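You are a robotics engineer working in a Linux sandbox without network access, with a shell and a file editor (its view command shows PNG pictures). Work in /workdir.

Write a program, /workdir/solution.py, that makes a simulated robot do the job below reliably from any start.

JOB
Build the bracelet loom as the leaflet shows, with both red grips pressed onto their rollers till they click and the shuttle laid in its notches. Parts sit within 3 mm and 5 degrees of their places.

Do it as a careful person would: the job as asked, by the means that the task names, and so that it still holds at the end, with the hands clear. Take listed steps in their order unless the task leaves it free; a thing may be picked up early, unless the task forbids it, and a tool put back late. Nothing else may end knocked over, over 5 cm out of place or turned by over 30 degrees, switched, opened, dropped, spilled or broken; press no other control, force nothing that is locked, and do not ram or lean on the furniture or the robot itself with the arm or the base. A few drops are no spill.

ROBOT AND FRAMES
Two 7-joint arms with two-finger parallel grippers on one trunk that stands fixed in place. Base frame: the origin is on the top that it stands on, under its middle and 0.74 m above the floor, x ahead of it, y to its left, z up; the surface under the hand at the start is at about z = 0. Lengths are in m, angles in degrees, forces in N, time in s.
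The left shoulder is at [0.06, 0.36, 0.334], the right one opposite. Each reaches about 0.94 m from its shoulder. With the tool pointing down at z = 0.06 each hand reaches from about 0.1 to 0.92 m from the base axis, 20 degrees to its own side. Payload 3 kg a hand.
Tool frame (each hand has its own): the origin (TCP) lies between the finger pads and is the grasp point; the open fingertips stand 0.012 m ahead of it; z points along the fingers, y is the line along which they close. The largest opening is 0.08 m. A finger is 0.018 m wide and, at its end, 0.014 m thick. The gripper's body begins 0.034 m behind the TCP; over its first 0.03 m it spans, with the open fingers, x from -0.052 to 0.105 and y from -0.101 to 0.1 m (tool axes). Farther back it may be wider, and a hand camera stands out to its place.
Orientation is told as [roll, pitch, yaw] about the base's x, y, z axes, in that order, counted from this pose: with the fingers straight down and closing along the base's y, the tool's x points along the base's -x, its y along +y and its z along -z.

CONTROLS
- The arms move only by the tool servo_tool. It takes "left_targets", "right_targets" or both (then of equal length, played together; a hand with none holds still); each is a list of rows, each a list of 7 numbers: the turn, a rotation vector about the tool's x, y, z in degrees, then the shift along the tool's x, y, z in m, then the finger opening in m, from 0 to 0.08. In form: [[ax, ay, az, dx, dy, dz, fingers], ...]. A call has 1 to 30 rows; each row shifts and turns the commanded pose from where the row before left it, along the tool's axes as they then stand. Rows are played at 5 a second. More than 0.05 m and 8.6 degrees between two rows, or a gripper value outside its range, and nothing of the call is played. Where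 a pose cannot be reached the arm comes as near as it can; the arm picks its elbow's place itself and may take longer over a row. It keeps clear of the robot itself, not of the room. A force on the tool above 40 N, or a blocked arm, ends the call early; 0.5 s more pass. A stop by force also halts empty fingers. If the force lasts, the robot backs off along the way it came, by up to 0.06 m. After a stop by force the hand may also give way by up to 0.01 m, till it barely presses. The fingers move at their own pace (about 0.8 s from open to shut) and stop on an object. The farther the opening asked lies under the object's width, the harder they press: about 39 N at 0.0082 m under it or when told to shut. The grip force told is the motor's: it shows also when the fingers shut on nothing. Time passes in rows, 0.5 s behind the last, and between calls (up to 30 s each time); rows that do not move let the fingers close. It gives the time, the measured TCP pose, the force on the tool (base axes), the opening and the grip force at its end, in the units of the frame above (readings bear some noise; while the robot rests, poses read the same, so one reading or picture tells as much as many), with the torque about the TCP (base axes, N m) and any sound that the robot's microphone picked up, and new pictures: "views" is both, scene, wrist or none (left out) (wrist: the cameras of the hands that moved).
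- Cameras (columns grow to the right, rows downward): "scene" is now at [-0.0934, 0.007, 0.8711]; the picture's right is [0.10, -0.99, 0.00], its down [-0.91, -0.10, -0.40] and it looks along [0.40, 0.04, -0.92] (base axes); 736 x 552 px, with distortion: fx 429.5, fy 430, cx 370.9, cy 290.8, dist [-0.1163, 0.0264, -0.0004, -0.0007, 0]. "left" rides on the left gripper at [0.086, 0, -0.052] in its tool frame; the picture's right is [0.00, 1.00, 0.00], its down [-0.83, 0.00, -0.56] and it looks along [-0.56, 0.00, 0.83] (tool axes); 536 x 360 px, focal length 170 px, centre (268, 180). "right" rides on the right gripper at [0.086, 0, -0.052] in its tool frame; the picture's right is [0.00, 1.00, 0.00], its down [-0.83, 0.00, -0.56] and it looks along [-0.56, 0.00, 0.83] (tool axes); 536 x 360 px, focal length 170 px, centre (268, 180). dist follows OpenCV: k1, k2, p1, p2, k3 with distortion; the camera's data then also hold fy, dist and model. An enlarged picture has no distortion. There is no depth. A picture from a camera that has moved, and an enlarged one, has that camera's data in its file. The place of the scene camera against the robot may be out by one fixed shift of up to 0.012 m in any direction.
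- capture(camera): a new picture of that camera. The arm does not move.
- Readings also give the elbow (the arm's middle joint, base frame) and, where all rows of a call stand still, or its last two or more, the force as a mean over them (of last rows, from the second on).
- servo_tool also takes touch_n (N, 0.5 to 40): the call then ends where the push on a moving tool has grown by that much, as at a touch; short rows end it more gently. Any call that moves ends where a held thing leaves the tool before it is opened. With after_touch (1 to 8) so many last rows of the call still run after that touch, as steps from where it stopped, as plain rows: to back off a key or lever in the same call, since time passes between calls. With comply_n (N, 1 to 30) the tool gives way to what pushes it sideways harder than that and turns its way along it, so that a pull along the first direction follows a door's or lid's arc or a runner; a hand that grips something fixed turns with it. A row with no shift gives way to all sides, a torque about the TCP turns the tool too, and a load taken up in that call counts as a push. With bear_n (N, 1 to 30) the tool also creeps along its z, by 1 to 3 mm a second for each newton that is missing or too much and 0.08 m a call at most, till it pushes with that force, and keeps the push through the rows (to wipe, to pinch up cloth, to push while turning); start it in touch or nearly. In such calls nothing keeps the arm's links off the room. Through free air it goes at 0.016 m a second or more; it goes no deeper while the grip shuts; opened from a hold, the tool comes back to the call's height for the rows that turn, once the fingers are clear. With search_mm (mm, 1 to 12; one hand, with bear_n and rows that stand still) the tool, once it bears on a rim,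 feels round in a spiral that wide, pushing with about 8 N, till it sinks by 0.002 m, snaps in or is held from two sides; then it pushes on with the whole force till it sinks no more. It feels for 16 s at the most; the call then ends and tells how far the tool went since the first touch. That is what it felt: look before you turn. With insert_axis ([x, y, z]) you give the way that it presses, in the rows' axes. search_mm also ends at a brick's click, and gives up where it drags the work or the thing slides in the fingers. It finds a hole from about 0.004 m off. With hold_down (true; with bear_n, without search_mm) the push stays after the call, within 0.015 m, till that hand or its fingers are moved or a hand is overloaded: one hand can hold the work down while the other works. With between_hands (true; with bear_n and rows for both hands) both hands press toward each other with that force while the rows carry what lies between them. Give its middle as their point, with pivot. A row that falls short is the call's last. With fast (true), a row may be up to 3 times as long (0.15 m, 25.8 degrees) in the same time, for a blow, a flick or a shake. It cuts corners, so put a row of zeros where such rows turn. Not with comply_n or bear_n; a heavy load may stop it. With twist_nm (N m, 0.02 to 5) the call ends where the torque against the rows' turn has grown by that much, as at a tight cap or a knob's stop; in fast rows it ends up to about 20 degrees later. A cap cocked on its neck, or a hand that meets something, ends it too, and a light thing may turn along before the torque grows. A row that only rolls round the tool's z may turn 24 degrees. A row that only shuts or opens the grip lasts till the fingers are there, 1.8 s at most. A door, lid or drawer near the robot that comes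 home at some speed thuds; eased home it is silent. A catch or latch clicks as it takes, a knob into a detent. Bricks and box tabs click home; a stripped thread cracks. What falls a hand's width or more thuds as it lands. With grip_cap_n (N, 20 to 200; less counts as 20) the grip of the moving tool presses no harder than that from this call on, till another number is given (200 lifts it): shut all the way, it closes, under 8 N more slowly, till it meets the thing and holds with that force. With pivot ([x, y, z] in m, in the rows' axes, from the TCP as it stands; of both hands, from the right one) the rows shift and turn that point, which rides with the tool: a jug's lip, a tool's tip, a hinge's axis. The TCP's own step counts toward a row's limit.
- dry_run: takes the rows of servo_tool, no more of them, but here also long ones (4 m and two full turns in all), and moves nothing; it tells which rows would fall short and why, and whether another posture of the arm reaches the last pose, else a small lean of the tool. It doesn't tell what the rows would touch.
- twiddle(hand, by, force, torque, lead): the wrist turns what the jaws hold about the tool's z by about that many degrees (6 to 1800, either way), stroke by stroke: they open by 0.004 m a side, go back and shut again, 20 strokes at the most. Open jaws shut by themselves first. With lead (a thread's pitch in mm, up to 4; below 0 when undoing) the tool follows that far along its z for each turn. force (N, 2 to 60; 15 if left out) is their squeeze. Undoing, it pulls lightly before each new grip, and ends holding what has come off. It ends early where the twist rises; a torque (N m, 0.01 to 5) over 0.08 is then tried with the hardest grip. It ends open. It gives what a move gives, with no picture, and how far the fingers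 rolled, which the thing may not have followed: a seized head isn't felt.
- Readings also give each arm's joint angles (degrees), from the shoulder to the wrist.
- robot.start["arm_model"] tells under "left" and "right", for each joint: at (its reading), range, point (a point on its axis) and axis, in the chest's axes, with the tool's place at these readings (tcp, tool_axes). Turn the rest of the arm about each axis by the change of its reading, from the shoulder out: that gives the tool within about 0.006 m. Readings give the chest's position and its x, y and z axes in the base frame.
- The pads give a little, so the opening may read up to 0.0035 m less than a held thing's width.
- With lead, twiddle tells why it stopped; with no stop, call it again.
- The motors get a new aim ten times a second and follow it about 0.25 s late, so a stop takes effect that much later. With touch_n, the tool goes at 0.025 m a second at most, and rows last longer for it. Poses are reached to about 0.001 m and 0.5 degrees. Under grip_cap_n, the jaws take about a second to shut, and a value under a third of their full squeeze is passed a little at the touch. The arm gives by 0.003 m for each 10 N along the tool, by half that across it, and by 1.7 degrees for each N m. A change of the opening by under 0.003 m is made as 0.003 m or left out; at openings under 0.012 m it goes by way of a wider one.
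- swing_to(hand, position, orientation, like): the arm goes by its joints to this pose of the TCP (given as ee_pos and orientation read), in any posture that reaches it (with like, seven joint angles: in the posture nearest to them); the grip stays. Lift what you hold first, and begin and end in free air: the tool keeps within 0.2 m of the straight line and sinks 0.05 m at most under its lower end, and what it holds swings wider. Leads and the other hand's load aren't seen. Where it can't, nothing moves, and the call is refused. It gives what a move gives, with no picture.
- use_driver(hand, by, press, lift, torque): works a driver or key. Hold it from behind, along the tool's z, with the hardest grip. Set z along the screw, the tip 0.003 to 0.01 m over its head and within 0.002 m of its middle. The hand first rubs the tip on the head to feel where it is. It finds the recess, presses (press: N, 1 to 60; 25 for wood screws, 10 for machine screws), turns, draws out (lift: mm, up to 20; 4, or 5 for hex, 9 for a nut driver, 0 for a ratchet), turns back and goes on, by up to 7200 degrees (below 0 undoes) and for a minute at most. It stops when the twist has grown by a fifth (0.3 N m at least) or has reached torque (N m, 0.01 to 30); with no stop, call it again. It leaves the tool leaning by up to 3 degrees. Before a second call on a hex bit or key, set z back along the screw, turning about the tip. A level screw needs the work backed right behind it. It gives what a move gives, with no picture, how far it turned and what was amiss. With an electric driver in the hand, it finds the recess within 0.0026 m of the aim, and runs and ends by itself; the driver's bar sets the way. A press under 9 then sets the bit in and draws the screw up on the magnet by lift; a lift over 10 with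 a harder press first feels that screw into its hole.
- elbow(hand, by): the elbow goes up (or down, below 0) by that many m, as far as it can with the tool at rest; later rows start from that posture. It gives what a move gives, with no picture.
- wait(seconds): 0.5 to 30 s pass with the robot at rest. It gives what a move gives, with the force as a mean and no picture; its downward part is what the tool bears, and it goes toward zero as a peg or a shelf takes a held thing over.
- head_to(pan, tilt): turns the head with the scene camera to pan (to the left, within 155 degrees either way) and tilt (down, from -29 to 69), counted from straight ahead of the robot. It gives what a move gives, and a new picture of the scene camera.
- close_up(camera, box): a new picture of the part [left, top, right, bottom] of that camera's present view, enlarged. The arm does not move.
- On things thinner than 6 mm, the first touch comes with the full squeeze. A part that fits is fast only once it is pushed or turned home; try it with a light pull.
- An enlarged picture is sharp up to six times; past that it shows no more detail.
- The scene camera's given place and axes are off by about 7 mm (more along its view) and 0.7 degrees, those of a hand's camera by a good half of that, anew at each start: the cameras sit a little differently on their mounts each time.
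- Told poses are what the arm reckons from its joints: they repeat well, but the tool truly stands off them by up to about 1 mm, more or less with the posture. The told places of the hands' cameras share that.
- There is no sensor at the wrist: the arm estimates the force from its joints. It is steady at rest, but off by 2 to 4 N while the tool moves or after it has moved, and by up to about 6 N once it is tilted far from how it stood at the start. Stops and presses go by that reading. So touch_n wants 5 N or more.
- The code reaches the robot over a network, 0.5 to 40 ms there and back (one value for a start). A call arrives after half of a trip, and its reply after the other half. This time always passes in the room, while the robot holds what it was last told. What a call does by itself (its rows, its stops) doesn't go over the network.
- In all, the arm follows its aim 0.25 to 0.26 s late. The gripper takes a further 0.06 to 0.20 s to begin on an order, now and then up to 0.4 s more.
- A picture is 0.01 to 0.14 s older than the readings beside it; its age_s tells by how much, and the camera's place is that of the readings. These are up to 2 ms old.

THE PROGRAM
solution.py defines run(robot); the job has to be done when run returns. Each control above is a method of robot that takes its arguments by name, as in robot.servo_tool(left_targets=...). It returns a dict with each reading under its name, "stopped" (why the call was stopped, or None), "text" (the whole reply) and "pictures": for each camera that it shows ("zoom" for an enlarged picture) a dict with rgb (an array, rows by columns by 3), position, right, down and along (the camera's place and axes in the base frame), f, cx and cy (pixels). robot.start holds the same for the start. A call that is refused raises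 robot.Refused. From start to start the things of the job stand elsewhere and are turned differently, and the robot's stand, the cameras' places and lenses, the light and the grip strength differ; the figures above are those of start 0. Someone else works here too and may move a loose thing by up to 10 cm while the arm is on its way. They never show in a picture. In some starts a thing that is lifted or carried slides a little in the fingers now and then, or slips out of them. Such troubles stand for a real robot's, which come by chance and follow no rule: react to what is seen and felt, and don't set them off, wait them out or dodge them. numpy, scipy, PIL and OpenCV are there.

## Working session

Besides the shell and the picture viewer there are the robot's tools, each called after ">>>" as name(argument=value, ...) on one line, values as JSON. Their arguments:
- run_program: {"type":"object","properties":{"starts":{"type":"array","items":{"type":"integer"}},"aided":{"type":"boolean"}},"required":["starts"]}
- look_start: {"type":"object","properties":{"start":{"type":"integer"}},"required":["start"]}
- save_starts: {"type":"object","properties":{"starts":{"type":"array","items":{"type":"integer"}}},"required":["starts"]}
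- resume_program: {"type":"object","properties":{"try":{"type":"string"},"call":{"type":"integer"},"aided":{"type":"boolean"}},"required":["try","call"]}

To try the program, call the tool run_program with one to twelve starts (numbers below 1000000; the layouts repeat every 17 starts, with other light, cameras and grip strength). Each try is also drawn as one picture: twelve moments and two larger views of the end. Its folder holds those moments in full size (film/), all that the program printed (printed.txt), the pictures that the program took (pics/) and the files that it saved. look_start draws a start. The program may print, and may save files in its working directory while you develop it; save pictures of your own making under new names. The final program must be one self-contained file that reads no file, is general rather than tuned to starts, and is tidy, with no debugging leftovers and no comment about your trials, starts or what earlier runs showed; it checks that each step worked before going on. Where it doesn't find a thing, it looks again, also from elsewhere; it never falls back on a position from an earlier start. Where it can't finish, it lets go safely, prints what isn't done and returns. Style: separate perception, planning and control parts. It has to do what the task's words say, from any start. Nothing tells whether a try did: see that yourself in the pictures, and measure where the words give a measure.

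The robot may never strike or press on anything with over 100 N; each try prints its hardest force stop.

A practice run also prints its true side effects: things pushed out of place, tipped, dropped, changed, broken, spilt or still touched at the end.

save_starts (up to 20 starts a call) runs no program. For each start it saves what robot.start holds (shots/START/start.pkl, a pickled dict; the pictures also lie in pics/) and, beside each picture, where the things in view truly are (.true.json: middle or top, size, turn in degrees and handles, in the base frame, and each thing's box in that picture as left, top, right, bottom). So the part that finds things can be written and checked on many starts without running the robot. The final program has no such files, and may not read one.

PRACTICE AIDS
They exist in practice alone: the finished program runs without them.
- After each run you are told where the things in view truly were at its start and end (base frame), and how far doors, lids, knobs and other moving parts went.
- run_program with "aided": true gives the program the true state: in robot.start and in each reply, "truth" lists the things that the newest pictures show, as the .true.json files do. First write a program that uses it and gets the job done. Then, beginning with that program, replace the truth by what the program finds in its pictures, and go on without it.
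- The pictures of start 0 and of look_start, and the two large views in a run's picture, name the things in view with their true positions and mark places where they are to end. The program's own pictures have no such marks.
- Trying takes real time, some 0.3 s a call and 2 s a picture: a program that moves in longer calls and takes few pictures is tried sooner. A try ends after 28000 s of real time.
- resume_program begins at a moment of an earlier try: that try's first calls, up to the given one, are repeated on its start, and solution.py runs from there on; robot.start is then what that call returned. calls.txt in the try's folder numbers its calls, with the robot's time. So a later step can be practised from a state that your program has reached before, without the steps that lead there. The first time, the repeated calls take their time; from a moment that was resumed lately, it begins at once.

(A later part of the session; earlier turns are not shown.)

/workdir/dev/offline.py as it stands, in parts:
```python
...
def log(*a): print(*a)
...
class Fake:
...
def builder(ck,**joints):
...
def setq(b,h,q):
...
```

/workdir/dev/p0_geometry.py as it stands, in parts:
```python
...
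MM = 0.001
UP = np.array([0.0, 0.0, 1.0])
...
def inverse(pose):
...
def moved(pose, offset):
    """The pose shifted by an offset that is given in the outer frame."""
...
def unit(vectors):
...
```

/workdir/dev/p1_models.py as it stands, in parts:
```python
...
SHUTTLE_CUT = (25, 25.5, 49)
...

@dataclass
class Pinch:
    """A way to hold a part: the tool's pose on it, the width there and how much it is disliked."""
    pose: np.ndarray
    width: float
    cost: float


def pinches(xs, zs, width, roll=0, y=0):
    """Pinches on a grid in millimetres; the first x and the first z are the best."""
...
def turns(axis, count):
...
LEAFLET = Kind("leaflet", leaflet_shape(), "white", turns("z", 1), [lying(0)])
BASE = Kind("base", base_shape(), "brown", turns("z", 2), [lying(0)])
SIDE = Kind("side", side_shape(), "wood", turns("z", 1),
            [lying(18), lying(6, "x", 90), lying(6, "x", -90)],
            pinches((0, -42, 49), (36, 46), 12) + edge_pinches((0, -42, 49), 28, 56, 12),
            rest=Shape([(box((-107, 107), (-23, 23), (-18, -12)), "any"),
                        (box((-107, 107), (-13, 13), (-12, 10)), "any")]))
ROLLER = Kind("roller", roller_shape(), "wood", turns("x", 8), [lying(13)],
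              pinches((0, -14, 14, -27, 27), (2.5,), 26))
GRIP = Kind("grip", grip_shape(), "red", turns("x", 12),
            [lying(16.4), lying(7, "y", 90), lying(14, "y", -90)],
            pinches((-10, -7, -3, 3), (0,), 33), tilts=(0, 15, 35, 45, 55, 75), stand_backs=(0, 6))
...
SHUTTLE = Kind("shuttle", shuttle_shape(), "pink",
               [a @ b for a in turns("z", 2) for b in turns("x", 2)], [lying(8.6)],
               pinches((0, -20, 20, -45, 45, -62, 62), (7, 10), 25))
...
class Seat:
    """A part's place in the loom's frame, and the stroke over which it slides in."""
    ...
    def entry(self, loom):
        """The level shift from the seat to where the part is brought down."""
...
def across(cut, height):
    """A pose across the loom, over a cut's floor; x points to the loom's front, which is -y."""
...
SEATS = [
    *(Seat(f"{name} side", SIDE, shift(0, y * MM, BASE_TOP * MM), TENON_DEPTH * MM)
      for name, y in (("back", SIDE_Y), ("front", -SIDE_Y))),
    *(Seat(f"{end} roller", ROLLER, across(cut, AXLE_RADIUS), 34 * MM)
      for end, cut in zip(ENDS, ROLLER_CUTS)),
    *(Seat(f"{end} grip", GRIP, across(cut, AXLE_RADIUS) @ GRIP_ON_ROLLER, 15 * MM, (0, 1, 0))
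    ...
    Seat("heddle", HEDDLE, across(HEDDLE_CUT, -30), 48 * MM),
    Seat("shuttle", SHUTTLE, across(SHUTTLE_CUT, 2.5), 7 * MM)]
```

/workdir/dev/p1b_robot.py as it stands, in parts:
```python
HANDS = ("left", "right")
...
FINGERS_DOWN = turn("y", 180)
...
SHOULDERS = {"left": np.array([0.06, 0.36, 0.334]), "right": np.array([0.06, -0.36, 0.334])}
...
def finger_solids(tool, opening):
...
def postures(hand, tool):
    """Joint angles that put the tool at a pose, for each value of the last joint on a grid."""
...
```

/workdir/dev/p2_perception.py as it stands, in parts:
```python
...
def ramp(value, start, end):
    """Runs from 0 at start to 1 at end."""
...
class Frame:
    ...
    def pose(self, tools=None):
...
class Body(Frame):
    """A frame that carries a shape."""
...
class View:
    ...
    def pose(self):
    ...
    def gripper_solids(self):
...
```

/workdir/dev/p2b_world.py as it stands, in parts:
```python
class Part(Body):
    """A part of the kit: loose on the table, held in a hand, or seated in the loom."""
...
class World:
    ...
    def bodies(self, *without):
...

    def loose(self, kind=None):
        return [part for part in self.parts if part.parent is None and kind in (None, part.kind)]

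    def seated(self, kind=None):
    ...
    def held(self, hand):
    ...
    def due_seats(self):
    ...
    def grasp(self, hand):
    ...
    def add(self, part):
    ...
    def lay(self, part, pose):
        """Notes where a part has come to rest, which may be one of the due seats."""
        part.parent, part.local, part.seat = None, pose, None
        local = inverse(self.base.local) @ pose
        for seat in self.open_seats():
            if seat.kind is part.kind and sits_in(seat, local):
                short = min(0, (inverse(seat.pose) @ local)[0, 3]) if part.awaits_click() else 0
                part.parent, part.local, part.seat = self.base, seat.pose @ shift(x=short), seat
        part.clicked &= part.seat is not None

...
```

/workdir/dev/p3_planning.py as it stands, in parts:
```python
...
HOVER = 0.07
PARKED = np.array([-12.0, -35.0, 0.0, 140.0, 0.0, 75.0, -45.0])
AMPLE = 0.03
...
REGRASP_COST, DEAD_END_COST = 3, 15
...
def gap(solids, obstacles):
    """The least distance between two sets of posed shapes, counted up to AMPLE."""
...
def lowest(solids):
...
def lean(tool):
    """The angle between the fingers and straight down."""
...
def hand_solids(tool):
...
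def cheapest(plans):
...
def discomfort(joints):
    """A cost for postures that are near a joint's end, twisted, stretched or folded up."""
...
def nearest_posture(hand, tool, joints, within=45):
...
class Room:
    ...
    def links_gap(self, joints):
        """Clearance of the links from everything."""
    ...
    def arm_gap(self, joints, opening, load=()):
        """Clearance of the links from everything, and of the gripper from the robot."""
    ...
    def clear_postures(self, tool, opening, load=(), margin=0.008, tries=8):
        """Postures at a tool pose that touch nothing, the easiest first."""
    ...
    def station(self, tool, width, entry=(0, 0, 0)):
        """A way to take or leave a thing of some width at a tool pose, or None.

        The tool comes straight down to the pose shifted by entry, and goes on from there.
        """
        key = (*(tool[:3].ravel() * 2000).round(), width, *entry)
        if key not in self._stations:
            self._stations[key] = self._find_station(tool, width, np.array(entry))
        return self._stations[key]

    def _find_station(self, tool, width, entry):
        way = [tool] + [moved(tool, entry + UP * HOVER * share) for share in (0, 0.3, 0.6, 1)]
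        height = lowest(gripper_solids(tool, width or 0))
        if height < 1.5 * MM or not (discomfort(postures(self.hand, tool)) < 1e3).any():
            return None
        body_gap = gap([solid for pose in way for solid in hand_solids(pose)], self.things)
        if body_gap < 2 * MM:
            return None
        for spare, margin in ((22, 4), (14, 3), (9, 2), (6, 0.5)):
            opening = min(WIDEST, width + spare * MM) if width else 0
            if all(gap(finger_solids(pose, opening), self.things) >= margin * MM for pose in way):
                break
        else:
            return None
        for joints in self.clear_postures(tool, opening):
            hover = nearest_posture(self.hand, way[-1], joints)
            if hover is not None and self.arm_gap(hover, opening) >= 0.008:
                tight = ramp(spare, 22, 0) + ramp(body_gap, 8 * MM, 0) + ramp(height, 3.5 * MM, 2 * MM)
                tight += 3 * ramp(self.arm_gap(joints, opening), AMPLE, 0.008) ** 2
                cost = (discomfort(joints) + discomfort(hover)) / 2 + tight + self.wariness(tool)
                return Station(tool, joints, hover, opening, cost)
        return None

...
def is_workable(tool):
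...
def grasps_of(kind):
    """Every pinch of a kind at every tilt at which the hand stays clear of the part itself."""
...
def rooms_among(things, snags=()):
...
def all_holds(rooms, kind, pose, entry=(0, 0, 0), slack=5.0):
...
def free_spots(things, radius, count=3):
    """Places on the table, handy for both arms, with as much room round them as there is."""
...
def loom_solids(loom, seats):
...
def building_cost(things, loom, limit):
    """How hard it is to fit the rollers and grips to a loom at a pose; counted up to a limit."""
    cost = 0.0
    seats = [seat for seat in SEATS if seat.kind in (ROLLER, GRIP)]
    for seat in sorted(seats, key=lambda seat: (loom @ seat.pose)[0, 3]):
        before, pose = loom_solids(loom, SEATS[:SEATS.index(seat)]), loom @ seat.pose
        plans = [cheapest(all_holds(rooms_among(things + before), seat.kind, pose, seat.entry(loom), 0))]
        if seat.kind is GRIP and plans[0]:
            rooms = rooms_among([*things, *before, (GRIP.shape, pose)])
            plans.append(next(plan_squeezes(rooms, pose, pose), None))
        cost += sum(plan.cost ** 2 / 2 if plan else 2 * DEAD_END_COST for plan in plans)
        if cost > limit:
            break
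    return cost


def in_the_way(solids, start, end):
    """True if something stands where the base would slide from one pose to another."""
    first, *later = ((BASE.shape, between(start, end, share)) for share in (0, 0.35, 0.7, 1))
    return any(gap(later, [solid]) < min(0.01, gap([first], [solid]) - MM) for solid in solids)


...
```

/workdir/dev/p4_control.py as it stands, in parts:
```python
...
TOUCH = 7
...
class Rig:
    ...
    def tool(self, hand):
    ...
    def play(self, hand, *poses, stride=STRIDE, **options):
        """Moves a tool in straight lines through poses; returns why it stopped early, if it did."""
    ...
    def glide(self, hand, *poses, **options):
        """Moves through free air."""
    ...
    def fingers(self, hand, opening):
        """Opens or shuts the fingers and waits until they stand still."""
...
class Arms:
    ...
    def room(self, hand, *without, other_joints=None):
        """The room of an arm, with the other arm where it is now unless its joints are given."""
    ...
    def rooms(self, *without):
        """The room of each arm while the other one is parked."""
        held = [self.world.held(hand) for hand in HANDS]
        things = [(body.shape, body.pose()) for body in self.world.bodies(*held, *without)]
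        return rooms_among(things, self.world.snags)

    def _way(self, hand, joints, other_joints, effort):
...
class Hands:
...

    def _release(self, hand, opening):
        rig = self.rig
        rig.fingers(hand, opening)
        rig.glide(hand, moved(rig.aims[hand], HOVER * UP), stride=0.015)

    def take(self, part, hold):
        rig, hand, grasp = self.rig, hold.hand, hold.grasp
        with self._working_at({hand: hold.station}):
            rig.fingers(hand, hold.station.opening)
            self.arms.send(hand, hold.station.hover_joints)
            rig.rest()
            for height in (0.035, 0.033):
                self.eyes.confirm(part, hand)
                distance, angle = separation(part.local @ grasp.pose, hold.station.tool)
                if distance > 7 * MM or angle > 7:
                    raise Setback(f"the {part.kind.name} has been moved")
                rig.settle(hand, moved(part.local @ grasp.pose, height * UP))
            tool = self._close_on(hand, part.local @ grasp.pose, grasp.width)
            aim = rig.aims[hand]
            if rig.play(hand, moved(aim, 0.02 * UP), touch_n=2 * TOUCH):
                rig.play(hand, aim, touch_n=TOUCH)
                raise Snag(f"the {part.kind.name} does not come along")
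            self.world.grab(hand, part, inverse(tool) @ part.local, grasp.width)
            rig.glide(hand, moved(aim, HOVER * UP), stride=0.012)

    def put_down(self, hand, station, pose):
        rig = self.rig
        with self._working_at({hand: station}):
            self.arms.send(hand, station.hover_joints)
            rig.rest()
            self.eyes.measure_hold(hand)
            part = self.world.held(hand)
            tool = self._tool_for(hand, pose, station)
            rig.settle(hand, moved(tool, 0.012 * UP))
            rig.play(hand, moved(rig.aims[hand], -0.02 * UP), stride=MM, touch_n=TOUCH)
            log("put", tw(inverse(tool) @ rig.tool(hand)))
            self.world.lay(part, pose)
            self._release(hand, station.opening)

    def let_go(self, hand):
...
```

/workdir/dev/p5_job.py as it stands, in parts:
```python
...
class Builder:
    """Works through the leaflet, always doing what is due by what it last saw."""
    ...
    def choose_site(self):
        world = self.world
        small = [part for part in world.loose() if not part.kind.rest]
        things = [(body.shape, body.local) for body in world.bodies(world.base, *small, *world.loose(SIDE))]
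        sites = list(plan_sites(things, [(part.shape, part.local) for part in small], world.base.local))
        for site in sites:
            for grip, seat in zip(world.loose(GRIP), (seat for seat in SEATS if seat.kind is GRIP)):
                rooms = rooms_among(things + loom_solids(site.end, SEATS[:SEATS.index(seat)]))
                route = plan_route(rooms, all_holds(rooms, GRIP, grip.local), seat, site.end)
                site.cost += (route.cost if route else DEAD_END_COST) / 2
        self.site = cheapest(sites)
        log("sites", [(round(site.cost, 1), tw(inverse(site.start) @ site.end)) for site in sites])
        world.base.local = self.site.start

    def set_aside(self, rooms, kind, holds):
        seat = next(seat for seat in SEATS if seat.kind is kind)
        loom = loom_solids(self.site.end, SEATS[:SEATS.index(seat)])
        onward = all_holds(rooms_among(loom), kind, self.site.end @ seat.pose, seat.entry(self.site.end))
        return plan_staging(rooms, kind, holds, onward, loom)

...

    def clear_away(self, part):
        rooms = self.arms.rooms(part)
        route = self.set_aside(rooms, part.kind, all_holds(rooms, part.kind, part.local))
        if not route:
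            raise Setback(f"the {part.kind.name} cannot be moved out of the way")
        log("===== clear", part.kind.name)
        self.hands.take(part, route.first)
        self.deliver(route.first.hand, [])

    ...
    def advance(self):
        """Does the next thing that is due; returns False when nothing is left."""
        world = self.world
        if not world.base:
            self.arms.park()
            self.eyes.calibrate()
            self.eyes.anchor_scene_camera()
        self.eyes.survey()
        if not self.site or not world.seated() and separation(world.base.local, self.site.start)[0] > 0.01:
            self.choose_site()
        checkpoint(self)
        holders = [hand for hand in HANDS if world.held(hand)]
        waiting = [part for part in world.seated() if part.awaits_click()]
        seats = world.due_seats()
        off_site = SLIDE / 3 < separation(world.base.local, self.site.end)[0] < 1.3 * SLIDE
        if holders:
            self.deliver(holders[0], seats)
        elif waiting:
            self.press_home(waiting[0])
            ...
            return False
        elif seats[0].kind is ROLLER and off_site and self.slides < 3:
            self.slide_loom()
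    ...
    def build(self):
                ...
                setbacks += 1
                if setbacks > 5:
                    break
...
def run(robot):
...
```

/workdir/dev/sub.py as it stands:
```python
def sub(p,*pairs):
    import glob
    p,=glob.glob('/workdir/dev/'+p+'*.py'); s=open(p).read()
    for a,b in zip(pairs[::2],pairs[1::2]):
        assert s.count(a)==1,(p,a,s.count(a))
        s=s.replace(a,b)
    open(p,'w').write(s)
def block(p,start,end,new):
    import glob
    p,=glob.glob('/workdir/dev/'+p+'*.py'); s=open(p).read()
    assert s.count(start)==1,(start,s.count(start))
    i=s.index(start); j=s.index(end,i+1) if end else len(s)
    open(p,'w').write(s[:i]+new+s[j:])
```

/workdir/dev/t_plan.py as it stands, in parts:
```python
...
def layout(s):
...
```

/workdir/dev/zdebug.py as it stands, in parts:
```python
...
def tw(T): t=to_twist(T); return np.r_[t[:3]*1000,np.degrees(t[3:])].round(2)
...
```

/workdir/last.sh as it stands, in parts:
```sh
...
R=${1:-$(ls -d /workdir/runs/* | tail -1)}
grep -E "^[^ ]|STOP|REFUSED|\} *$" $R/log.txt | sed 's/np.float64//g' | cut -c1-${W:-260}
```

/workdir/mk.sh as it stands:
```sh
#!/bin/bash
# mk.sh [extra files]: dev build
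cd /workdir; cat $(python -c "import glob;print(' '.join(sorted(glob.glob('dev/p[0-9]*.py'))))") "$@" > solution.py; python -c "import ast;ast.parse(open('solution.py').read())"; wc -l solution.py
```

```bash
cd /workdir; cat > /tmp/t1.py <<'E'
exec(open('dev/offline.py').read())
b=builder('runs/024_start14/ck335.pkl'); w=b.world
g=w.loose(GRIP)[0]; print(tw(g.local),tw(w.base.local))
rooms=b.arms.rooms(g); t=time.time()
holds=all_holds(rooms,GRIP,g.local); print(len(holds),time.time()-t)
for h in sorted(holds,key=lambda h:h.cost)[:10]: print(h.hand,round(h.cost,1),round(lean(h.station.tool)),tw(h.station.tool)[:3])
seat=w.due_seats()[0]
on=all_holds(rooms,GRIP,w.base.local@seat.pose,seat.entry(w.base.local)); print(len(on))
print(free_spots(rooms['left'].things,GRIP.shape.radius))
for p in w.loose(): print(p.kind.name,tw(p.local))
print(tw(w.furniture[0].local))
E
python /tmp/t1.py; cat dev/t_map.py
```

```text
[404.15 -92.9    7.   -17.24  88.8   17.24] [293.12  55.21  -0.12   0.02  -0.12  90.92]
0 1.061866283416748
65
[array([ 0.16, -0.14,  0.  ]), array([ 0.48, -0.3 ,  0.  ]), array([ 0.32, -0.38,  0.  ])]
shuttle [ 98.22 115.4    8.6    0.     0.   126.49]
grip [404.15 -92.9    7.   -17.24  88.8   17.24]
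comb [ 265.53 -189.91    6.      0.      0.     84.84]
comb [ 315.4  -194.49    6.      0.      0.     84.85]
heddle [ 369.94 -199.18    6.      0.      0.     84.73]
[453.68  72.78  11.    -3.44   2.94 -94.24]
exec(open('dev/t_plan.py').read().split("if __name__")[0])
def draw(solids,label):
    im=np.full((330,520,3),235,'u1'); P=lambda p:np.c_[260-p[:,1]*400,290-p[:,0]*400]
    for sh,T,c in solids:
        for pc in sh.pieces: cv2.fillConvexPoly(im,(cv2.convexHull(P(apply(T,pc)).astype('f4'))[:,0]*16).astype('i4'),c,cv2.LINE_AA,4)
    for h in HANDS:
        for b,r in zip(arm_balls(h,joint_frames(h,PARKED))[:2],BALL_RADII): cv2.circle(im,tuple(P(b[None])[0].astype(int).tolist()),int(r*400),(90,90,90),1)
    cv2.putText(im,label,(5,20),0,.6,(0,0,0),1); cv2.rectangle(im,(0,0),(519,329),(0,0,0)); return im
COL=dict(wood=(200,150,60),red=(220,0,0),teal=(0,140,140),white=(255,255,255),pink=(230,90,170))
if __name__=='__main__':
  ims=[]
  for s in map(int,sys.argv[1:]):
    base,parts,fixed=layout(s)
    ims.append(draw([(a,b,(150,150,150)) for a,b in fixed]+[(TRUNK,np.eye(4),(40,40,40)),(BASE.shape,base,(120,70,40))]+[(k.shape,T,COL[k.colour]) for k,T in parts],f"{s} {base[:2,3]}"))
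  grid(ims,3)
```

View /workdir/runs/024_start14/film.png

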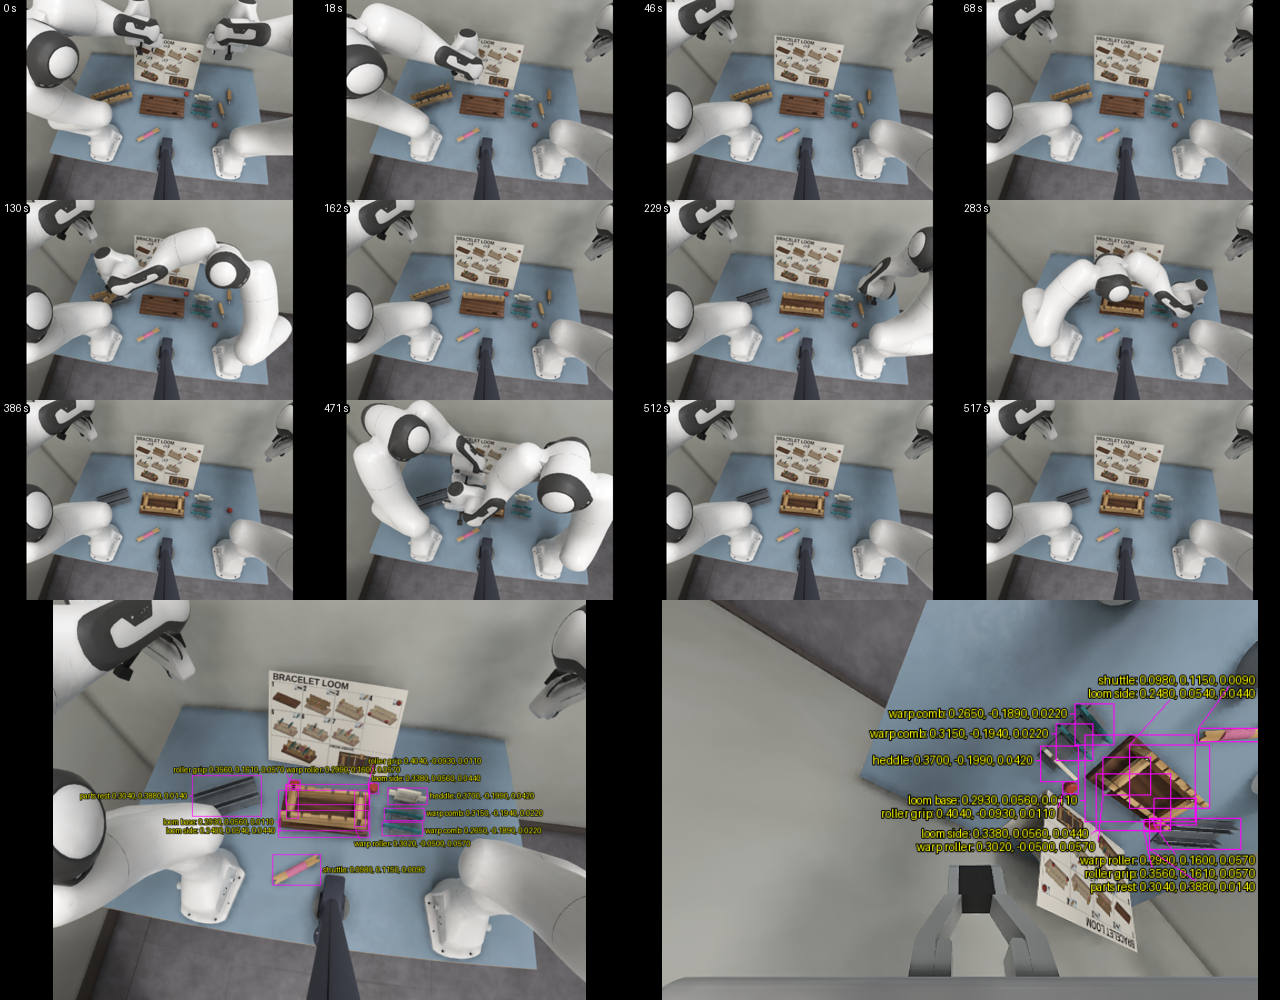

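```bash
cd /workdir; cat > /tmp/e.py <<'E'
exec(open('dev/sub.py').read())
sub('p3','''def in_the_way(solids, start, end):''','''def taking_cost(things, kind, pose):
    hold = cheapest(all_holds(rooms_among(things), kind, pose, slack=0))
    return hold.cost if hold else DEAD_END_COST


def in_the_way(solids, start, end):''')
sub('p1_','''    Seat("shuttle", SHUTTLE, across(SHUTTLE_CUT, 2.5), 7 * MM)]
''','''    Seat("shuttle", SHUTTLE, across(SHUTTLE_CUT, 2.5), 7 * MM)]


def seats_of(kind):
    return [seat for seat in SEATS if seat.kind is kind]


def seats_before(seat):
    return SEATS[:SEATS.index(seat)]
''')
sub('p3','loom_solids(loom, SEATS[:SEATS.index(seat)])','loom_solids(loom, seats_before(seat))',
'''    seats = [seat for seat in SEATS if seat.kind in (ROLLER, GRIP)]
    for seat in sorted(seats, key''','''    for seat in sorted(seats_of(ROLLER) + seats_of(GRIP), key''')
sub('p5','(seat for seat in SEATS if seat.kind is GRIP)):','seats_of(GRIP)):',
'loom_solids(site.end, SEATS[:SEATS.index(seat)])','loom_solids(site.end, seats_before(seat))',
'''        seat = next(seat for seat in SEATS if seat.kind is kind)
        loom = loom_solids(self.site.end, SEATS[:SEATS.index(seat)])
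''','''        seat = seats_of(kind)[0]
        loom = loom_solids(self.site.end, seats_before(seat))
''',
'''    def clear_away(self, part):''','''    def awkward_part(self):
        """A small part that would be hard to get at once the loom has grown beside it, or None."""
        world = self.world
        for part in (part for part in world.loose() if not part.kind.rest):
            seats = seats_of(part.kind)
            built_in = [other for seat in seats_before(seats[0]) for other in world.loose(seat.kind)]
            then = world.solids(part, world.base, *built_in) + loom_solids(self.site.end, seats_before(seats[-1]))
            now, later = (taking_cost(things, part.kind, part.local) for things in (world.solids(part), then))
            log("awkward", part.kind.name, round(now, 1), round(later, 1))
            if later > now + REGRASP_COST:
                return part
        return None

    def clear_away(self, part):''',
'''        things = [(body.shape, body.local) for body in world.bodies(world.base, *small, *world.loose(SIDE))]
''','''        things = world.solids(world.base, *small, *world.loose(SIDE))
''',
'''        elif seats[0].kind is ROLLER and off_site''','''        elif not world.seated() and (part := self.awkward_part()):
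            self.clear_away(part)
        elif seats[0].kind is ROLLER and off_site''')
sub('p2b','''    def loose(self, kind=None):''','''    def solids(self, *without):
        """Shapes and poses of the bodies that are not in a hand."""
        return [(body.shape, body.pose()) for body in self.bodies(*map(self.held, HANDS), *without)]

    def loose(self, kind=None):''', 'one of the due seats','one of the open seats')
sub('p4','''        held = [self.world.held(hand) for hand in HANDS]
        things = [(body.shape, body.pose()) for body in self.world.bodies(*held, *without)]
        return rooms_among(things, self.world.snags)
''','''        return rooms_among(self.world.solids(*without), self.world.snags)
''')
E
python /tmp/e.py; cat > dev/t_awk.py <<'E'
exec(open('dev/offline.py').read())
exec(open('dev/t_plan.py').read().split("if __name__")[0].split('\n',1)[1])
def from_layout(s):
    b=Builder(Fake()); w=b.world; base,parts,fixed=layout(s)
    w.base=Body(BASE.shape,base); w.furniture=[Body(*f) for f in fixed if f[0] is LEAFLET.shape]
    for k,T in parts: w.add(Part(k,T if k is not GRIP else T@inverse(GRIP.lies[0])@GRIP.lies[1]))
    for h in HANDS: setq(b,h,PARKED)
    return b
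if __name__=='__main__':
  for s in map(int,sys.argv[1:]):
    b=from_layout(s); t=time.time(); print('layout',s,len(b.world.parts)); b.choose_site(); t1=time.time(); p=b.awkward_part(); print(' ->',p and p.kind.name,round(t1-t),round(time.time()-t1),flush=True)
E
(python dev/t_awk.py 14 0 1 2 3 4 5 6 > /tmp/o1 &  python dev/t_awk.py 7 8 9 10 11 12 13 15 16 > /tmp/o2; wait); cat /tmp/o1 /tmp/o2 | sed 's/np.float64//g; s/array//g; s/  */ /g' | tr '\n' ' ' | sed 's/layout/\n/g; s/awkward//g'
```

```text
Still running in the background as job /tmp/bash_jobs.1000/9c0e2d89f0e1 (pid 4361).
```

```bash
cat /tmp/o1 /tmp/o2 | sed 's/np.float64//g; s/array//g; s/  */ /g' | tr '\n' ' ' | sed 's/layout/\n/g; s/awkward//g'; top -bn1 | head -12
```

```text
 14 10 sites [((20.9), ([0., 0., 0., 0., 0., 0.])), ((20.8), ([0., 0., 0., 0., 0., 0.]))]  roller 0.5 0.5  roller 0.1 0.1  shuttle 4.3 4.3  grip 0.7 1.7  grip 1.0 1.0  -> None 44 15 
 0 10 sites [((17.7), ([-38.16, -17.54, 0. , 0. , 0. , 0. ])), ((26.5), ([38.16, 17.54, 0. , 0. , 0. , 0. ]))]  roller 0.5 0.5  roller 1.3 1.3  shuttle 3.3 15  -> shuttle 250 5 
 1 10 sites [((10.6), ([0., 0., 0., 0., 0., 0.])), ((12.2), ([0., 0., 0., 0., 0., 0.]))]  roller 2.5 2.5  roller 0.1 0.1  shuttle 2.9 2.9  grip 0.4 0.4  grip 0.7 0.7  -> None 58 8 
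 2 10 sites [((13.0), ([0., 0., 0., 0., 0., 0.])), ((9.9), ([0., 0., 0., 0., 0., 0.]))]  roller 0.4 0.4  roller 0.1 0.1  shuttle 0.7 0.7  grip 0.7 0.7  grip 0.6 0.6  -> None 31 8 
 3 10 sites [((9.3), ([0., 0., 0., 0., 0., 0.])), ((17.0), ([ 2.78, 41.91, 0. , 0. , 0. , 20. ]))]  roller 1.5 1.5  roller 2.7 2.7  shuttle 0.5 1.4  grip 0.5 0.5  grip 1.1 1.1  -> None 99 5 
 7 10 sites [((15.8), ([0., 0., 0., 0., 0., 0.])), ((9.8), ([0., 0., 0., 0., 0., 0.]))]  roller 0.5 0.5  roller 1.9 1.9  shuttle 1.0 1.0  grip 0.5 0.5  grip 2.3 2.3  -> None 47 11 
 8 10 sites [((20.6), ([-9.19, 40.98, 0. , 0. , 0. , 0. ])), ((10.6), ([0., 0., 0., 0., 0., 0.]))]  roller 2.4 2.4  roller 15 15  shuttle 0.4 0.4  grip 0.4 0.4  grip 0.5 0.5  -> None 108 5 
 9 10 sites [((18.2), ([ 27.9 , -31.39, 0. , 0. , 0. , 20. ])), ((20.9), ([-39.86, 13.24, 0. , 0. , 0. , 20. ]))]  roller 1.3 1.3  roller 1.6 1.6  shuttle 4.5 4.5  grip 6.0 6.0  grip 0.9 0.9  -> None 218 17 top - 02:12:43 up  2:29,  0 users,  load average: 2.09, 1.82, 1.15
Tasks: 85 total, 3 running, 82 sleep, 0 d-sleep, 0 stopped, 0 zombie
%Cpu(s):100.0 us,  0.0 sy,  0.0 ni,  0.0 id,  0.0 wa,  0.0 hi,  0.0 si,  0.0 st 
MiB Mem :   3984.7 total,   3444.1 free,    497.7 used,    268.2 buff/cache     
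MiB Swap:      0.0 total,      0.0 free,      0.0 used.   3487.0 avail Mem 

  PID USER      PR  NI    VIRT    RES    SHR S  %CPU  %MEM     TIME+ COMMAND
 4367 agent     20   0  589980 117316  51388 R  97.5   2.9   9:43.62 python3.13
 4368 agent     20   0  589692 116832  51176 R  97.5   2.9   9:45.33 python3.13
    1 root      10 -10   66520  13948   9900 S   0.0   0.3   0:37.28 process_a+
    2 root      20   0       0      0      0 S   0.0   0.0   0:00.00 kthreadd
    3 root      20   0       0      0      0 S   0.0   0.0   0:00.00 pool_work+
```

```bash
cd /workdir; python dev/t_map.py 8 12 13 0 9 4; cat dev/t_guard.py | head -40
```

```text
exec(open('/workdir/dev/common.py').read())
import re,collections
r=Room('right',[]); rows=collections.defaultdict(list)
for tag,h,steps,text,st in pickle.load(open('/workdir/runs/023_start2/probe.pkl','rb')):
    m=re.search(r'\(row (\d+): (.*?); short by ([\d.]+) m',text)
    if not m or m[1]=='1': rows[tag[:2]].append(f'z{tag[2]*100:.0f}t{tag[3]}:-'); continue
    k=int(m[1])-1; d=unit((steps[-1]-steps[0])[:3,3]); T=moved(steps[k],-d*float(m[3]))
    q=postures(h,T); q=q[np.argsort(discomfort(q))][:40:4]
    g=max((r.arm_gap(j,.08) for j in q),default=np.nan); lg=max((r.links_gap(j) for j in q),default=np.nan)
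    rows[tag[:2]].append(f'z{tag[2]*100:.0f}t{tag[3]}:{g*1000:.0f}'+('L' if lg==g else '')+('' if 'body' in m[2] else '*'+m[2][-8:]))
for k,v in rows.items(): print(k,' '.join(v))
from scipy.optimize import least_squares
D=[]
for tag,h,steps,text,st in pickle.load(open('/workdir/runs/023_start2/probe.pkl','rb')):
    m=re.search(r'\(row (\d+): (.*?); short by ([\d.]+) m',text)
    if m and m[1]!='1' and 'body' in m[2] and tag[0]!='trunk':
        T=moved(steps[int(m[1])-1],-unit((steps[-1]-steps[0])[:3,3])*float(m[3])); D.append((tag,T,SHOULDERS['left' if tag[0]=='other' else 'right']))
D.append(('run9',make_pose(Rotation.from_euler('xyz',[0,15,-87.5],degrees=True).as_matrix(),[.2459,.3116,.1135])@FINGERS_DOWN,SHOULDERS['left']))
def g(p): return np.array([min(s.distance(apply(inverse(P),(S+(p[0],0,p[1]))[None]))[0]-p[2] for s,P in gripper_solids(T,.08)) for _,T,S in D])*1000
f=least_squares(lambda p: np.where(g(p)>0,3,.5)*g(p),[-.02,-.25,.12],loss='soft_l1',f_scale=3); print(f.x,g(f.x).round())
print([ (t[0],*t[1:]) for t,_,_ in D])
```

View /tmp/a.png

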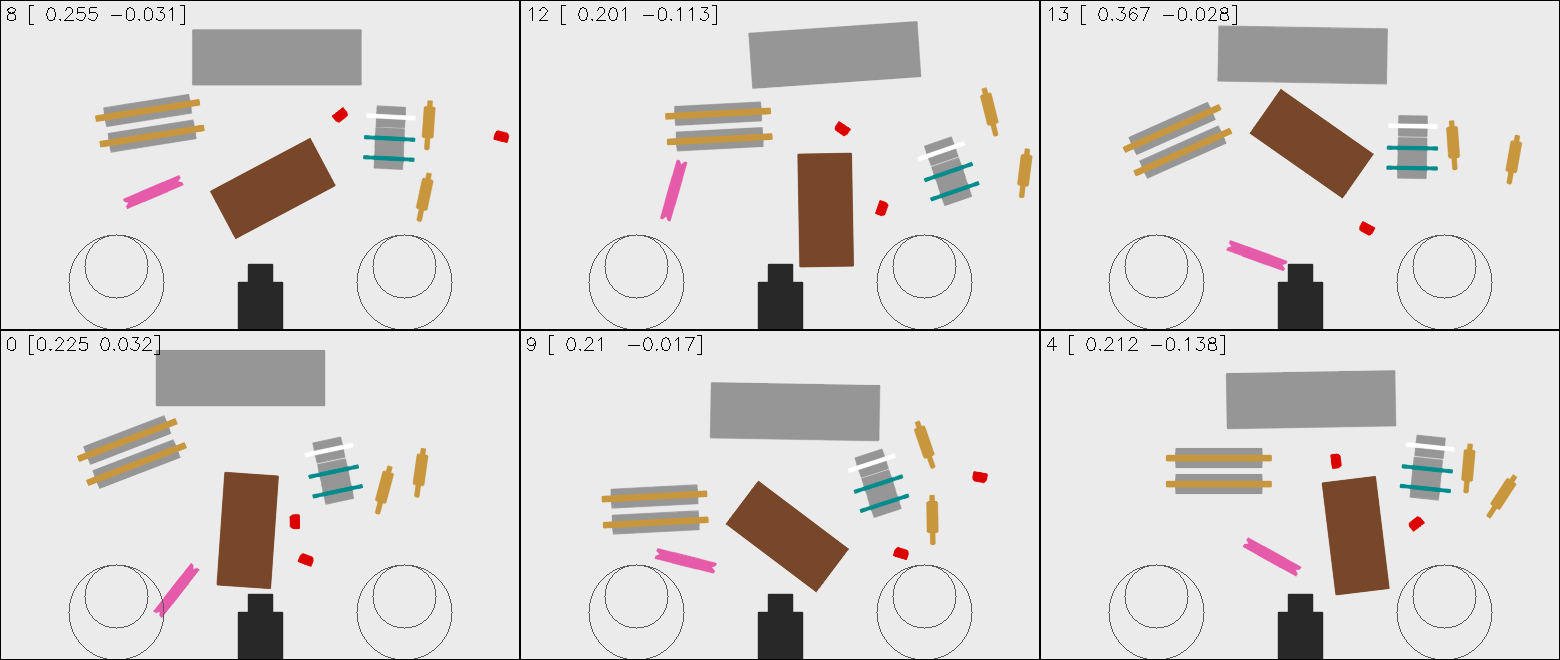

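```bash
cd /workdir; cat > dev/t_why.py <<'E'
exec(open('dev/t_awk.py').read().split("if __name__=='__main__':\n  for s in map(int,sys.argv[1:]):\n    b=from")[0])
import collections
def why(room,tool,width,entry=np.zeros(3)):
    way = [tool] + [moved(tool, entry + UP * HOVER * share) for share in (0, 0.3, 0.6, 1)]
    if lowest(gripper_solids(tool, width))<1.5*MM: return 'low'
    if not (discomfort(postures(room.hand, tool)) < 1e3).any(): return 'ik'
    if gap([s for p in way for s in hand_solids(p)], room.things)<2*MM: return 'body'
    if not all(gap(finger_solids(p, width+.006), room.things) >= .5*MM for p in way): return 'fingers'
    q=postures(room.hand,tool); q=q[discomfort(q)<1e3]
    g=max(room.arm_gap(j,width+.02) for j in q[::5])
    if g<.008: return 'arm%d'%(round(g*100)*10)
    s=room.station(tool,width,tuple(entry))
    return 'ok' if s else 'hover'
def explain(rooms,kind,pose,entry=np.zeros(3)):
    for h in HANDS:
        print(' ',h,dict(collections.Counter(why(rooms[h],pose@g.pose,g.width,entry) for g in grasps_of(kind) if is_workable(pose@g.pose))))
if __name__=='__main__':
    b=from_layout(int(sys.argv[1]))
    for p in b.world.loose():
        if p.kind.name==sys.argv[2]: print(tw(p.local)); explain(b.arms.rooms(p),p.kind,p.local)
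E
python dev/t_why.py 8 roller;  cat /tmp/o1 /tmp/o2 | sed 's/np.float64//g; s/array//g; s/  */ /g' | tr '\n' ' ' | sed 's/layout/\n/g; s/awkward//g' | grep -E "^ (4|5|6|1[0-356]) "
```

```text
[ 420.48 -420.52   13.      0.      0.    176.  ]
  left {'low': 82, 'ik': 30}
  right {'low': 82, 'body': 24, 'ok': 4, 'fingers': 2}
[ 240.34 -410.56   13.      0.      0.    168.  ]
  left {'low': 82, 'ik': 14, 'arm-20': 9, 'arm-30': 3, 'arm-10': 2, 'arm-40': 1, 'arm-50': 1}
  right {'low': 82, 'arm0': 4, 'hover': 12, 'arm-20': 3, 'arm-10': 1, 'ik': 8, 'arm10': 1, 'arm-30': 1}
```

```bash
cd /workdir; cat > /tmp/t2.py <<'E'
exec(open('dev/t_why.py').read().split("if __name__=='__main__':\n    b=")[0])
b=from_layout(8); p=b.world.loose(ROLLER)[1]; room=b.arms.rooms(p)['right']
for g in grasps_of(ROLLER):
    T=p.local@g.pose
    if is_workable(T) and why(room,T,g.width)=='hover':
        o=[]
        for j in room.clear_postures(T,.048):
            hs=[nearest_posture('right',moved(T,z*UP),j) for z in(.02,.035,.05,.07)]
            o.append((j.round(),round(room.arm_gap(j,.048)*1000),[None if h is None else (round(room.arm_gap(h,.048)*1000),round(room.links_gap(h)*1000)) for h in hs]))
        print(tw(T@FINGERS_DOWN),round(lean(T)),o[:1])
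E
python /tmp/t2.py | sed 's/array//g; s/  */ /g'
```

```text
[ 240.34 -410.56 15.5 0. -0. 168. ] 0 [(([ 15., 18., -10., 165., 135., 4., 63.]), 30, [(30, 30), (30, 30), None, None])]
[ 254.03 -413.47 15.5 21.94 -2.31 166.65] 15 []
[ 254.03 -413.47 15.5 1.57 14.95 -11.93] 15 []
[ 254.03 -413.47 15.5 0. -0. 168. ] 0 [(([ 17., 18., -11., 165., 128., 4., 71.]), 30, [(30, 30), None, None, None])]
[ 254.03 -413.47 15.5 0. 0. -12. ] 0 [(([ 17., 18., -11., 165., 128., 4., -109.]), 11, [(12, 30), None, None, None])]
[ 226.64 -407.65 15.5 0. -0. 168. ] 0 [(([ 17., 18., -12., 167., 139., 5., 59.]), 30, [(30, 30), (30, 30), None, None])]
[ 266.75 -416.17 15.5 21.94 -2.31 166.65] 15 [(([ -66., 16., 33., 171., -55., 17., -145.]), 23, [(-6, -6), None, None, None])]
[ 266.75 -416.17 15.5 1.57 14.95 -11.93] 15 [(([ 51., 21., -44., 170., 63., 21., -45.]), 17, [(-5, -5), (-11, -11), None, None])]
[ 266.75 -416.17 15.5 0. -0. 168. ] 0 [(([ 20., 18., -13., 164., 121., 5., 79.]), 30, [(28, 28), None, None, None])]
[ 266.75 -416.17 15.5 0. 0. -12. ] 0 [(([ 20., 18., -13., 164., 121., 5., -101.]), 24, [(25, 28), None, None, None])]
[ 266.75 -416.17 15.5 -21.94 2.31 166.65] 15 [(([ 32., 17., -32., 167., 161., 17., 33.]), 12, [(-3, -3), (-16, -16), (-34, -34), None])]
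[ 213.93 -404.95 15.5 0. -0. 168. ] 0 [(([ 19., 17., -13., 168., 143., 7., 55.]), 25, [(24, 24), (28, 29), None, None])]
```

```bash
cd /workdir; cat /tmp/o1 /tmp/o2 | sed 's/np.float64//g; s/array//g; s/  */ /g' | tr '\n' ' ' | sed 's/layout/\n/g; s/awkward//g' | grep -E "^ (4|5|6|1[0-356]) "; cat > /tmp/e.py <<'E'
exec(open('dev/sub.py').read())
sub('p3','''@dataclass
class Station:
    """A tool pose to work at, and the posture above it from which it is reached."""
    tool: np.ndarray
    joints: np.ndarray
    hover_joints: np.ndarray
    opening: float
    cost: float
''','''def raised(tool, height, aside=0.0):
    """A pose on the way up, which starts straight and has veered by aside at the hovering height."""
    return moved(tool, height * UP + ramp(height, 0.015, HOVER) * aside)


@dataclass
class Station:
    """A tool pose to work at, and the posture above it from which it is reached."""
    tool: np.ndarray
    aside: np.ndarray
    joints: np.ndarray
    hover_joints: np.ndarray
    opening: float
    cost: float
''','''        The tool comes straight down to the pose shifted by entry, and goes on from there.
''','''        The tool comes down to the pose shifted by entry, and goes on from there. It comes straight
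        down, except that it may slant in toward the table where the arm cannot fold up enough.
''','''            self._stations[key] = self._find_station(tool, width, np.array(entry))
''','''            outward = (tool[:3, 3] - SHOULDERS[self.hand]) * (1, 1, 0)
            found = self._find_station(tool, width, entry, 0 * outward)
            if not found and tool[2, 3] < 0.025 and np.linalg.norm(outward) < 0.24:
                found = self._find_station(tool, width, entry, 0.05 * unit(outward))
            self._stations[key] = found
''','''    def _find_station(self, tool, width, entry):
        way = [tool] + [moved(tool, entry + UP * HOVER * share) for share in (0, 0.3, 0.6, 1)]
''','''    def _find_station(self, tool, width, entry, aside):
        way = [tool] + [raised(moved(tool, entry), HOVER * share, aside) for share in (0, 0.3, 0.6, 1)]
''','''                tight += 3 * ramp(self.arm_gap(joints, opening), AMPLE, 0.008) ** 2
''','''                tight += 3 * ramp(self.arm_gap(joints, opening), AMPLE, 0.008) ** 2 + aside.any()
''','Station(tool, joints, hover, opening, cost)','Station(tool, aside, joints, hover, opening, cost)',
'''    hold = cheapest(all_holds(rooms_among(things), kind, pose, slack=0))
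    return hold.cost if hold else DEAD_END_COST
''','''    """How hard it may be to take a part whose place is only known to a few millimetres."""
    rooms = rooms_among(things)
    holds = [cheapest(all_holds(rooms, kind, moved(pose, 4 * MM * way[:3, 0]), slack=0)) for way in turns("z", 3)]
    return max(hold.cost if hold else DEAD_END_COST for hold in holds)
''')
sub('p4','''    def _release(self, hand, opening):
        rig = self.rig
        rig.fingers(hand, opening)
        rig.glide(hand, moved(rig.aims[hand], HOVER * UP), stride=0.015)
''','''    def _release(self, hand, opening, aside=0.0):
        rig = self.rig
        rig.fingers(hand, opening)
        rig.glide(hand, *(raised(rig.aims[hand], height, aside) for height in (0.014, HOVER)), stride=0.015)
''','''        rig, hand, grasp = self.rig, hold.hand, hold.grasp
''','''        rig, hand, grasp, aside = self.rig, hold.hand, hold.grasp, hold.station.aside
''','moved(part.local @ grasp.pose, height * UP))','raised(part.local @ grasp.pose, height, aside))',
'rig.play(hand, moved(aim, 0.02 * UP), touch_n=2 * TOUCH)','rig.play(hand, raised(aim, 0.02, aside), touch_n=2 * TOUCH)',
'rig.glide(hand, moved(aim, HOVER * UP), stride=0.012)','rig.glide(hand, raised(aim, HOVER, aside), stride=0.012)',
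'''            self.world.lay(part, pose)
            self._release(hand, station.opening)
''','''            self.world.lay(part, pose)
            self._release(hand, station.opening, station.aside)
''')
sub('p5','setbacks > 5','setbacks > 7')
E
python /tmp/e.py; python dev/t_why.py 8 roller
```

```text
 10 10 sites [((15.9), ([ 31.99, -27.21, 0. , 0. , 0. , 20. ])), ((25.1), ([-31.99, 27.21, 0. , 0. , 0. , 20. ]))]  roller 0.6 0.6  roller 4.0 4.0  shuttle 4.1 2.2  grip 0.5 0.5  grip 0.5 0.5  -> None 199 9 
[ 420.48 -420.52   13.      0.      0.    176.  ]
  left {'low': 82, 'ik': 30}
  right {'low': 82, 'body': 24, 'ok': 4, 'fingers': 2}
[ 240.34 -410.56   13.      0.      0.    168.  ]
  left {'low': 82, 'ik': 14, 'arm-20': 9, 'arm-30': 3, 'arm-10': 2, 'arm-40': 1, 'arm-50': 1}
  right {'low': 82, 'arm0': 4, 'hover': 9, 'arm-20': 3, 'arm-10': 1, 'ik': 8, 'ok': 3, 'arm10': 1, 'arm-30': 1}
```

```bash
cd /workdir; cat /tmp/o1 /tmp/o2 | sed 's/np.float64//g; s/array//g; s/  */ /g' | tr '\n' ' ' | sed 's/layout/\n/g; s/awkward//g' | grep -E "^ (4|5|6|1[1-356]) "; pkill -f t_awk; cat > /tmp/t3.py <<'E'
exec(open('dev/t_why.py').read().split("if __name__=='__main__':\n    b=")[0])
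import cProfile,pstats
b=from_layout(3)
cProfile.run('b.choose_site()','/tmp/prof'); pstats.Stats('/tmp/prof').sort_stats('cumtime').print_stats(32)
E
python /tmp/t3.py | cut -c1-150 | sed 's#/workdir/dev/##'
```

```text
sites [(np.float64(9.3), array([0., 0., 0., 0., 0., 0.])), (np.float64(17.0), array([ 2.78, 41.91,  0.  ,  0.  ,  0.  , 20.  ]))]
Thu Dec 24 02:15:49 2026    /tmp/prof

         76279203 function calls (76279191 primitive calls) in 128.106 seconds

   Ordered by: cumulative time
   List reduced from 240 to 32 due to restriction <32>

   ncalls  tottime  percall  cumtime  percall filename:lineno(function)
        1    0.000    0.000  128.138  128.138 {built-in method builtins.exec}
        1    0.004    0.004  128.138  128.138 <string>:1(<module>)
        1    0.006    0.006  128.134  128.134 p5_job.py:17(choose_site)
    82243    0.571    0.000  115.564    0.001 p3_planning.py:194(station)
    17768    0.421    0.000  114.844    0.006 p3_planning.py:209(_find_station)
    31338    0.835    0.000   92.218    0.003 p3_planning.py:349(plan_holds)
        3    0.003    0.001   86.846   28.949 p3_planning.py:592(plan_sites)
       14    0.044    0.003   86.743    6.196 p3_planning.py:556(building_cost)
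       38    0.004    0.000   75.786    1.994 p3_planning.py:362(all_holds)
    87335   14.596    0.000   49.472    0.001 p3_planning.py:27(gap)
    35630    0.421    0.000   49.002    0.001 p3_planning.py:159(arm_gap)
    16299    0.397    0.000   42.381    0.003 p3_planning.py:177(clear_postures)
       47    0.433    0.009   34.976    0.744 p3_planning.py:532(plan_squeezes)
       26    0.002    0.000   34.975    1.345 {built-in method builtins.next}
        4    0.000    0.000   28.369    7.092 p3_planning.py:502(plan_route)
    76917    0.045    0.000   27.622    0.000 p3_planning.py:545(<genexpr>)
    35630    1.533    0.000   27.523    0.001 p3_planning.py:147(links_gap)
    51526    0.047    0.000   22.890    0.000 {built-in method builtins.all}
   831239    2.819    0.000   21.437    0.000 p3_planning.py:169(_ball_gap)
    53490    0.076    0.000   21.183    0.000 p3_planning.py:219(<genexpr>)
    36147   10.322    0.000   21.035    0.001 p1b_robot.py:63(postures)
  7607705   18.209    0.000   18.209    0.000 {method 'reduce' of 'numpy.ufunc' objects}
      204    0.052    0.000   17.130    0.084 p3_planning.py:384(plan_carry)
        2    0.003    0.001   15.685    7.843 p3_planning.py:413(plan_staging)
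  3777229   13.578    0.000   14.830    0.000 p0_geometry.py:52(apply)
  1903781    6.690    0.000   13.199    0.000 p0_geometry.py:48(inverse)
  3913002    1.570    0.000   10.913    0.000 {method 'max' of 'numpy.ndarray' objects}
   184714    4.652    0.000   10.386    0.000 p0_geometry.py:155(distance)
    72405    2.286    0.000    7.412    0.000 p1b_robot.py:43(joint_frames)
  2054501    2.605    0.000    7.037    0.000 p0_geometry.py:42(make_pose)
```

```bash
cd /workdir; ./mk.sh dev/zdebug.py; cat > brief.sh <<'E'
#!/bin/bash
# brief.sh runs...: one paragraph per run
for R in "$@"; do echo "## $R $(grep -oE '^  #[0-9]+ t[0-9]+' $R/log.txt | tail -1) $(grep CHECKPOINT $R/log.txt | tail -1)"; grep -E "^(=====|SETBACK|SLID|gone|EXAMINE|searched)|left the tool" $R/log.txt | sed -E 's/===== //; s/.*(#[0-9]+) .*left the tool.*/DROP\1/; s/ lean 0//; s/ +/ /g; s/(searched [-0-9.]+).*/\1/' | cut -c1-${W:-110} | tr '\n' ';'; echo; done
E
chmod +x brief.sh
```

```text
2561 solution.py
```

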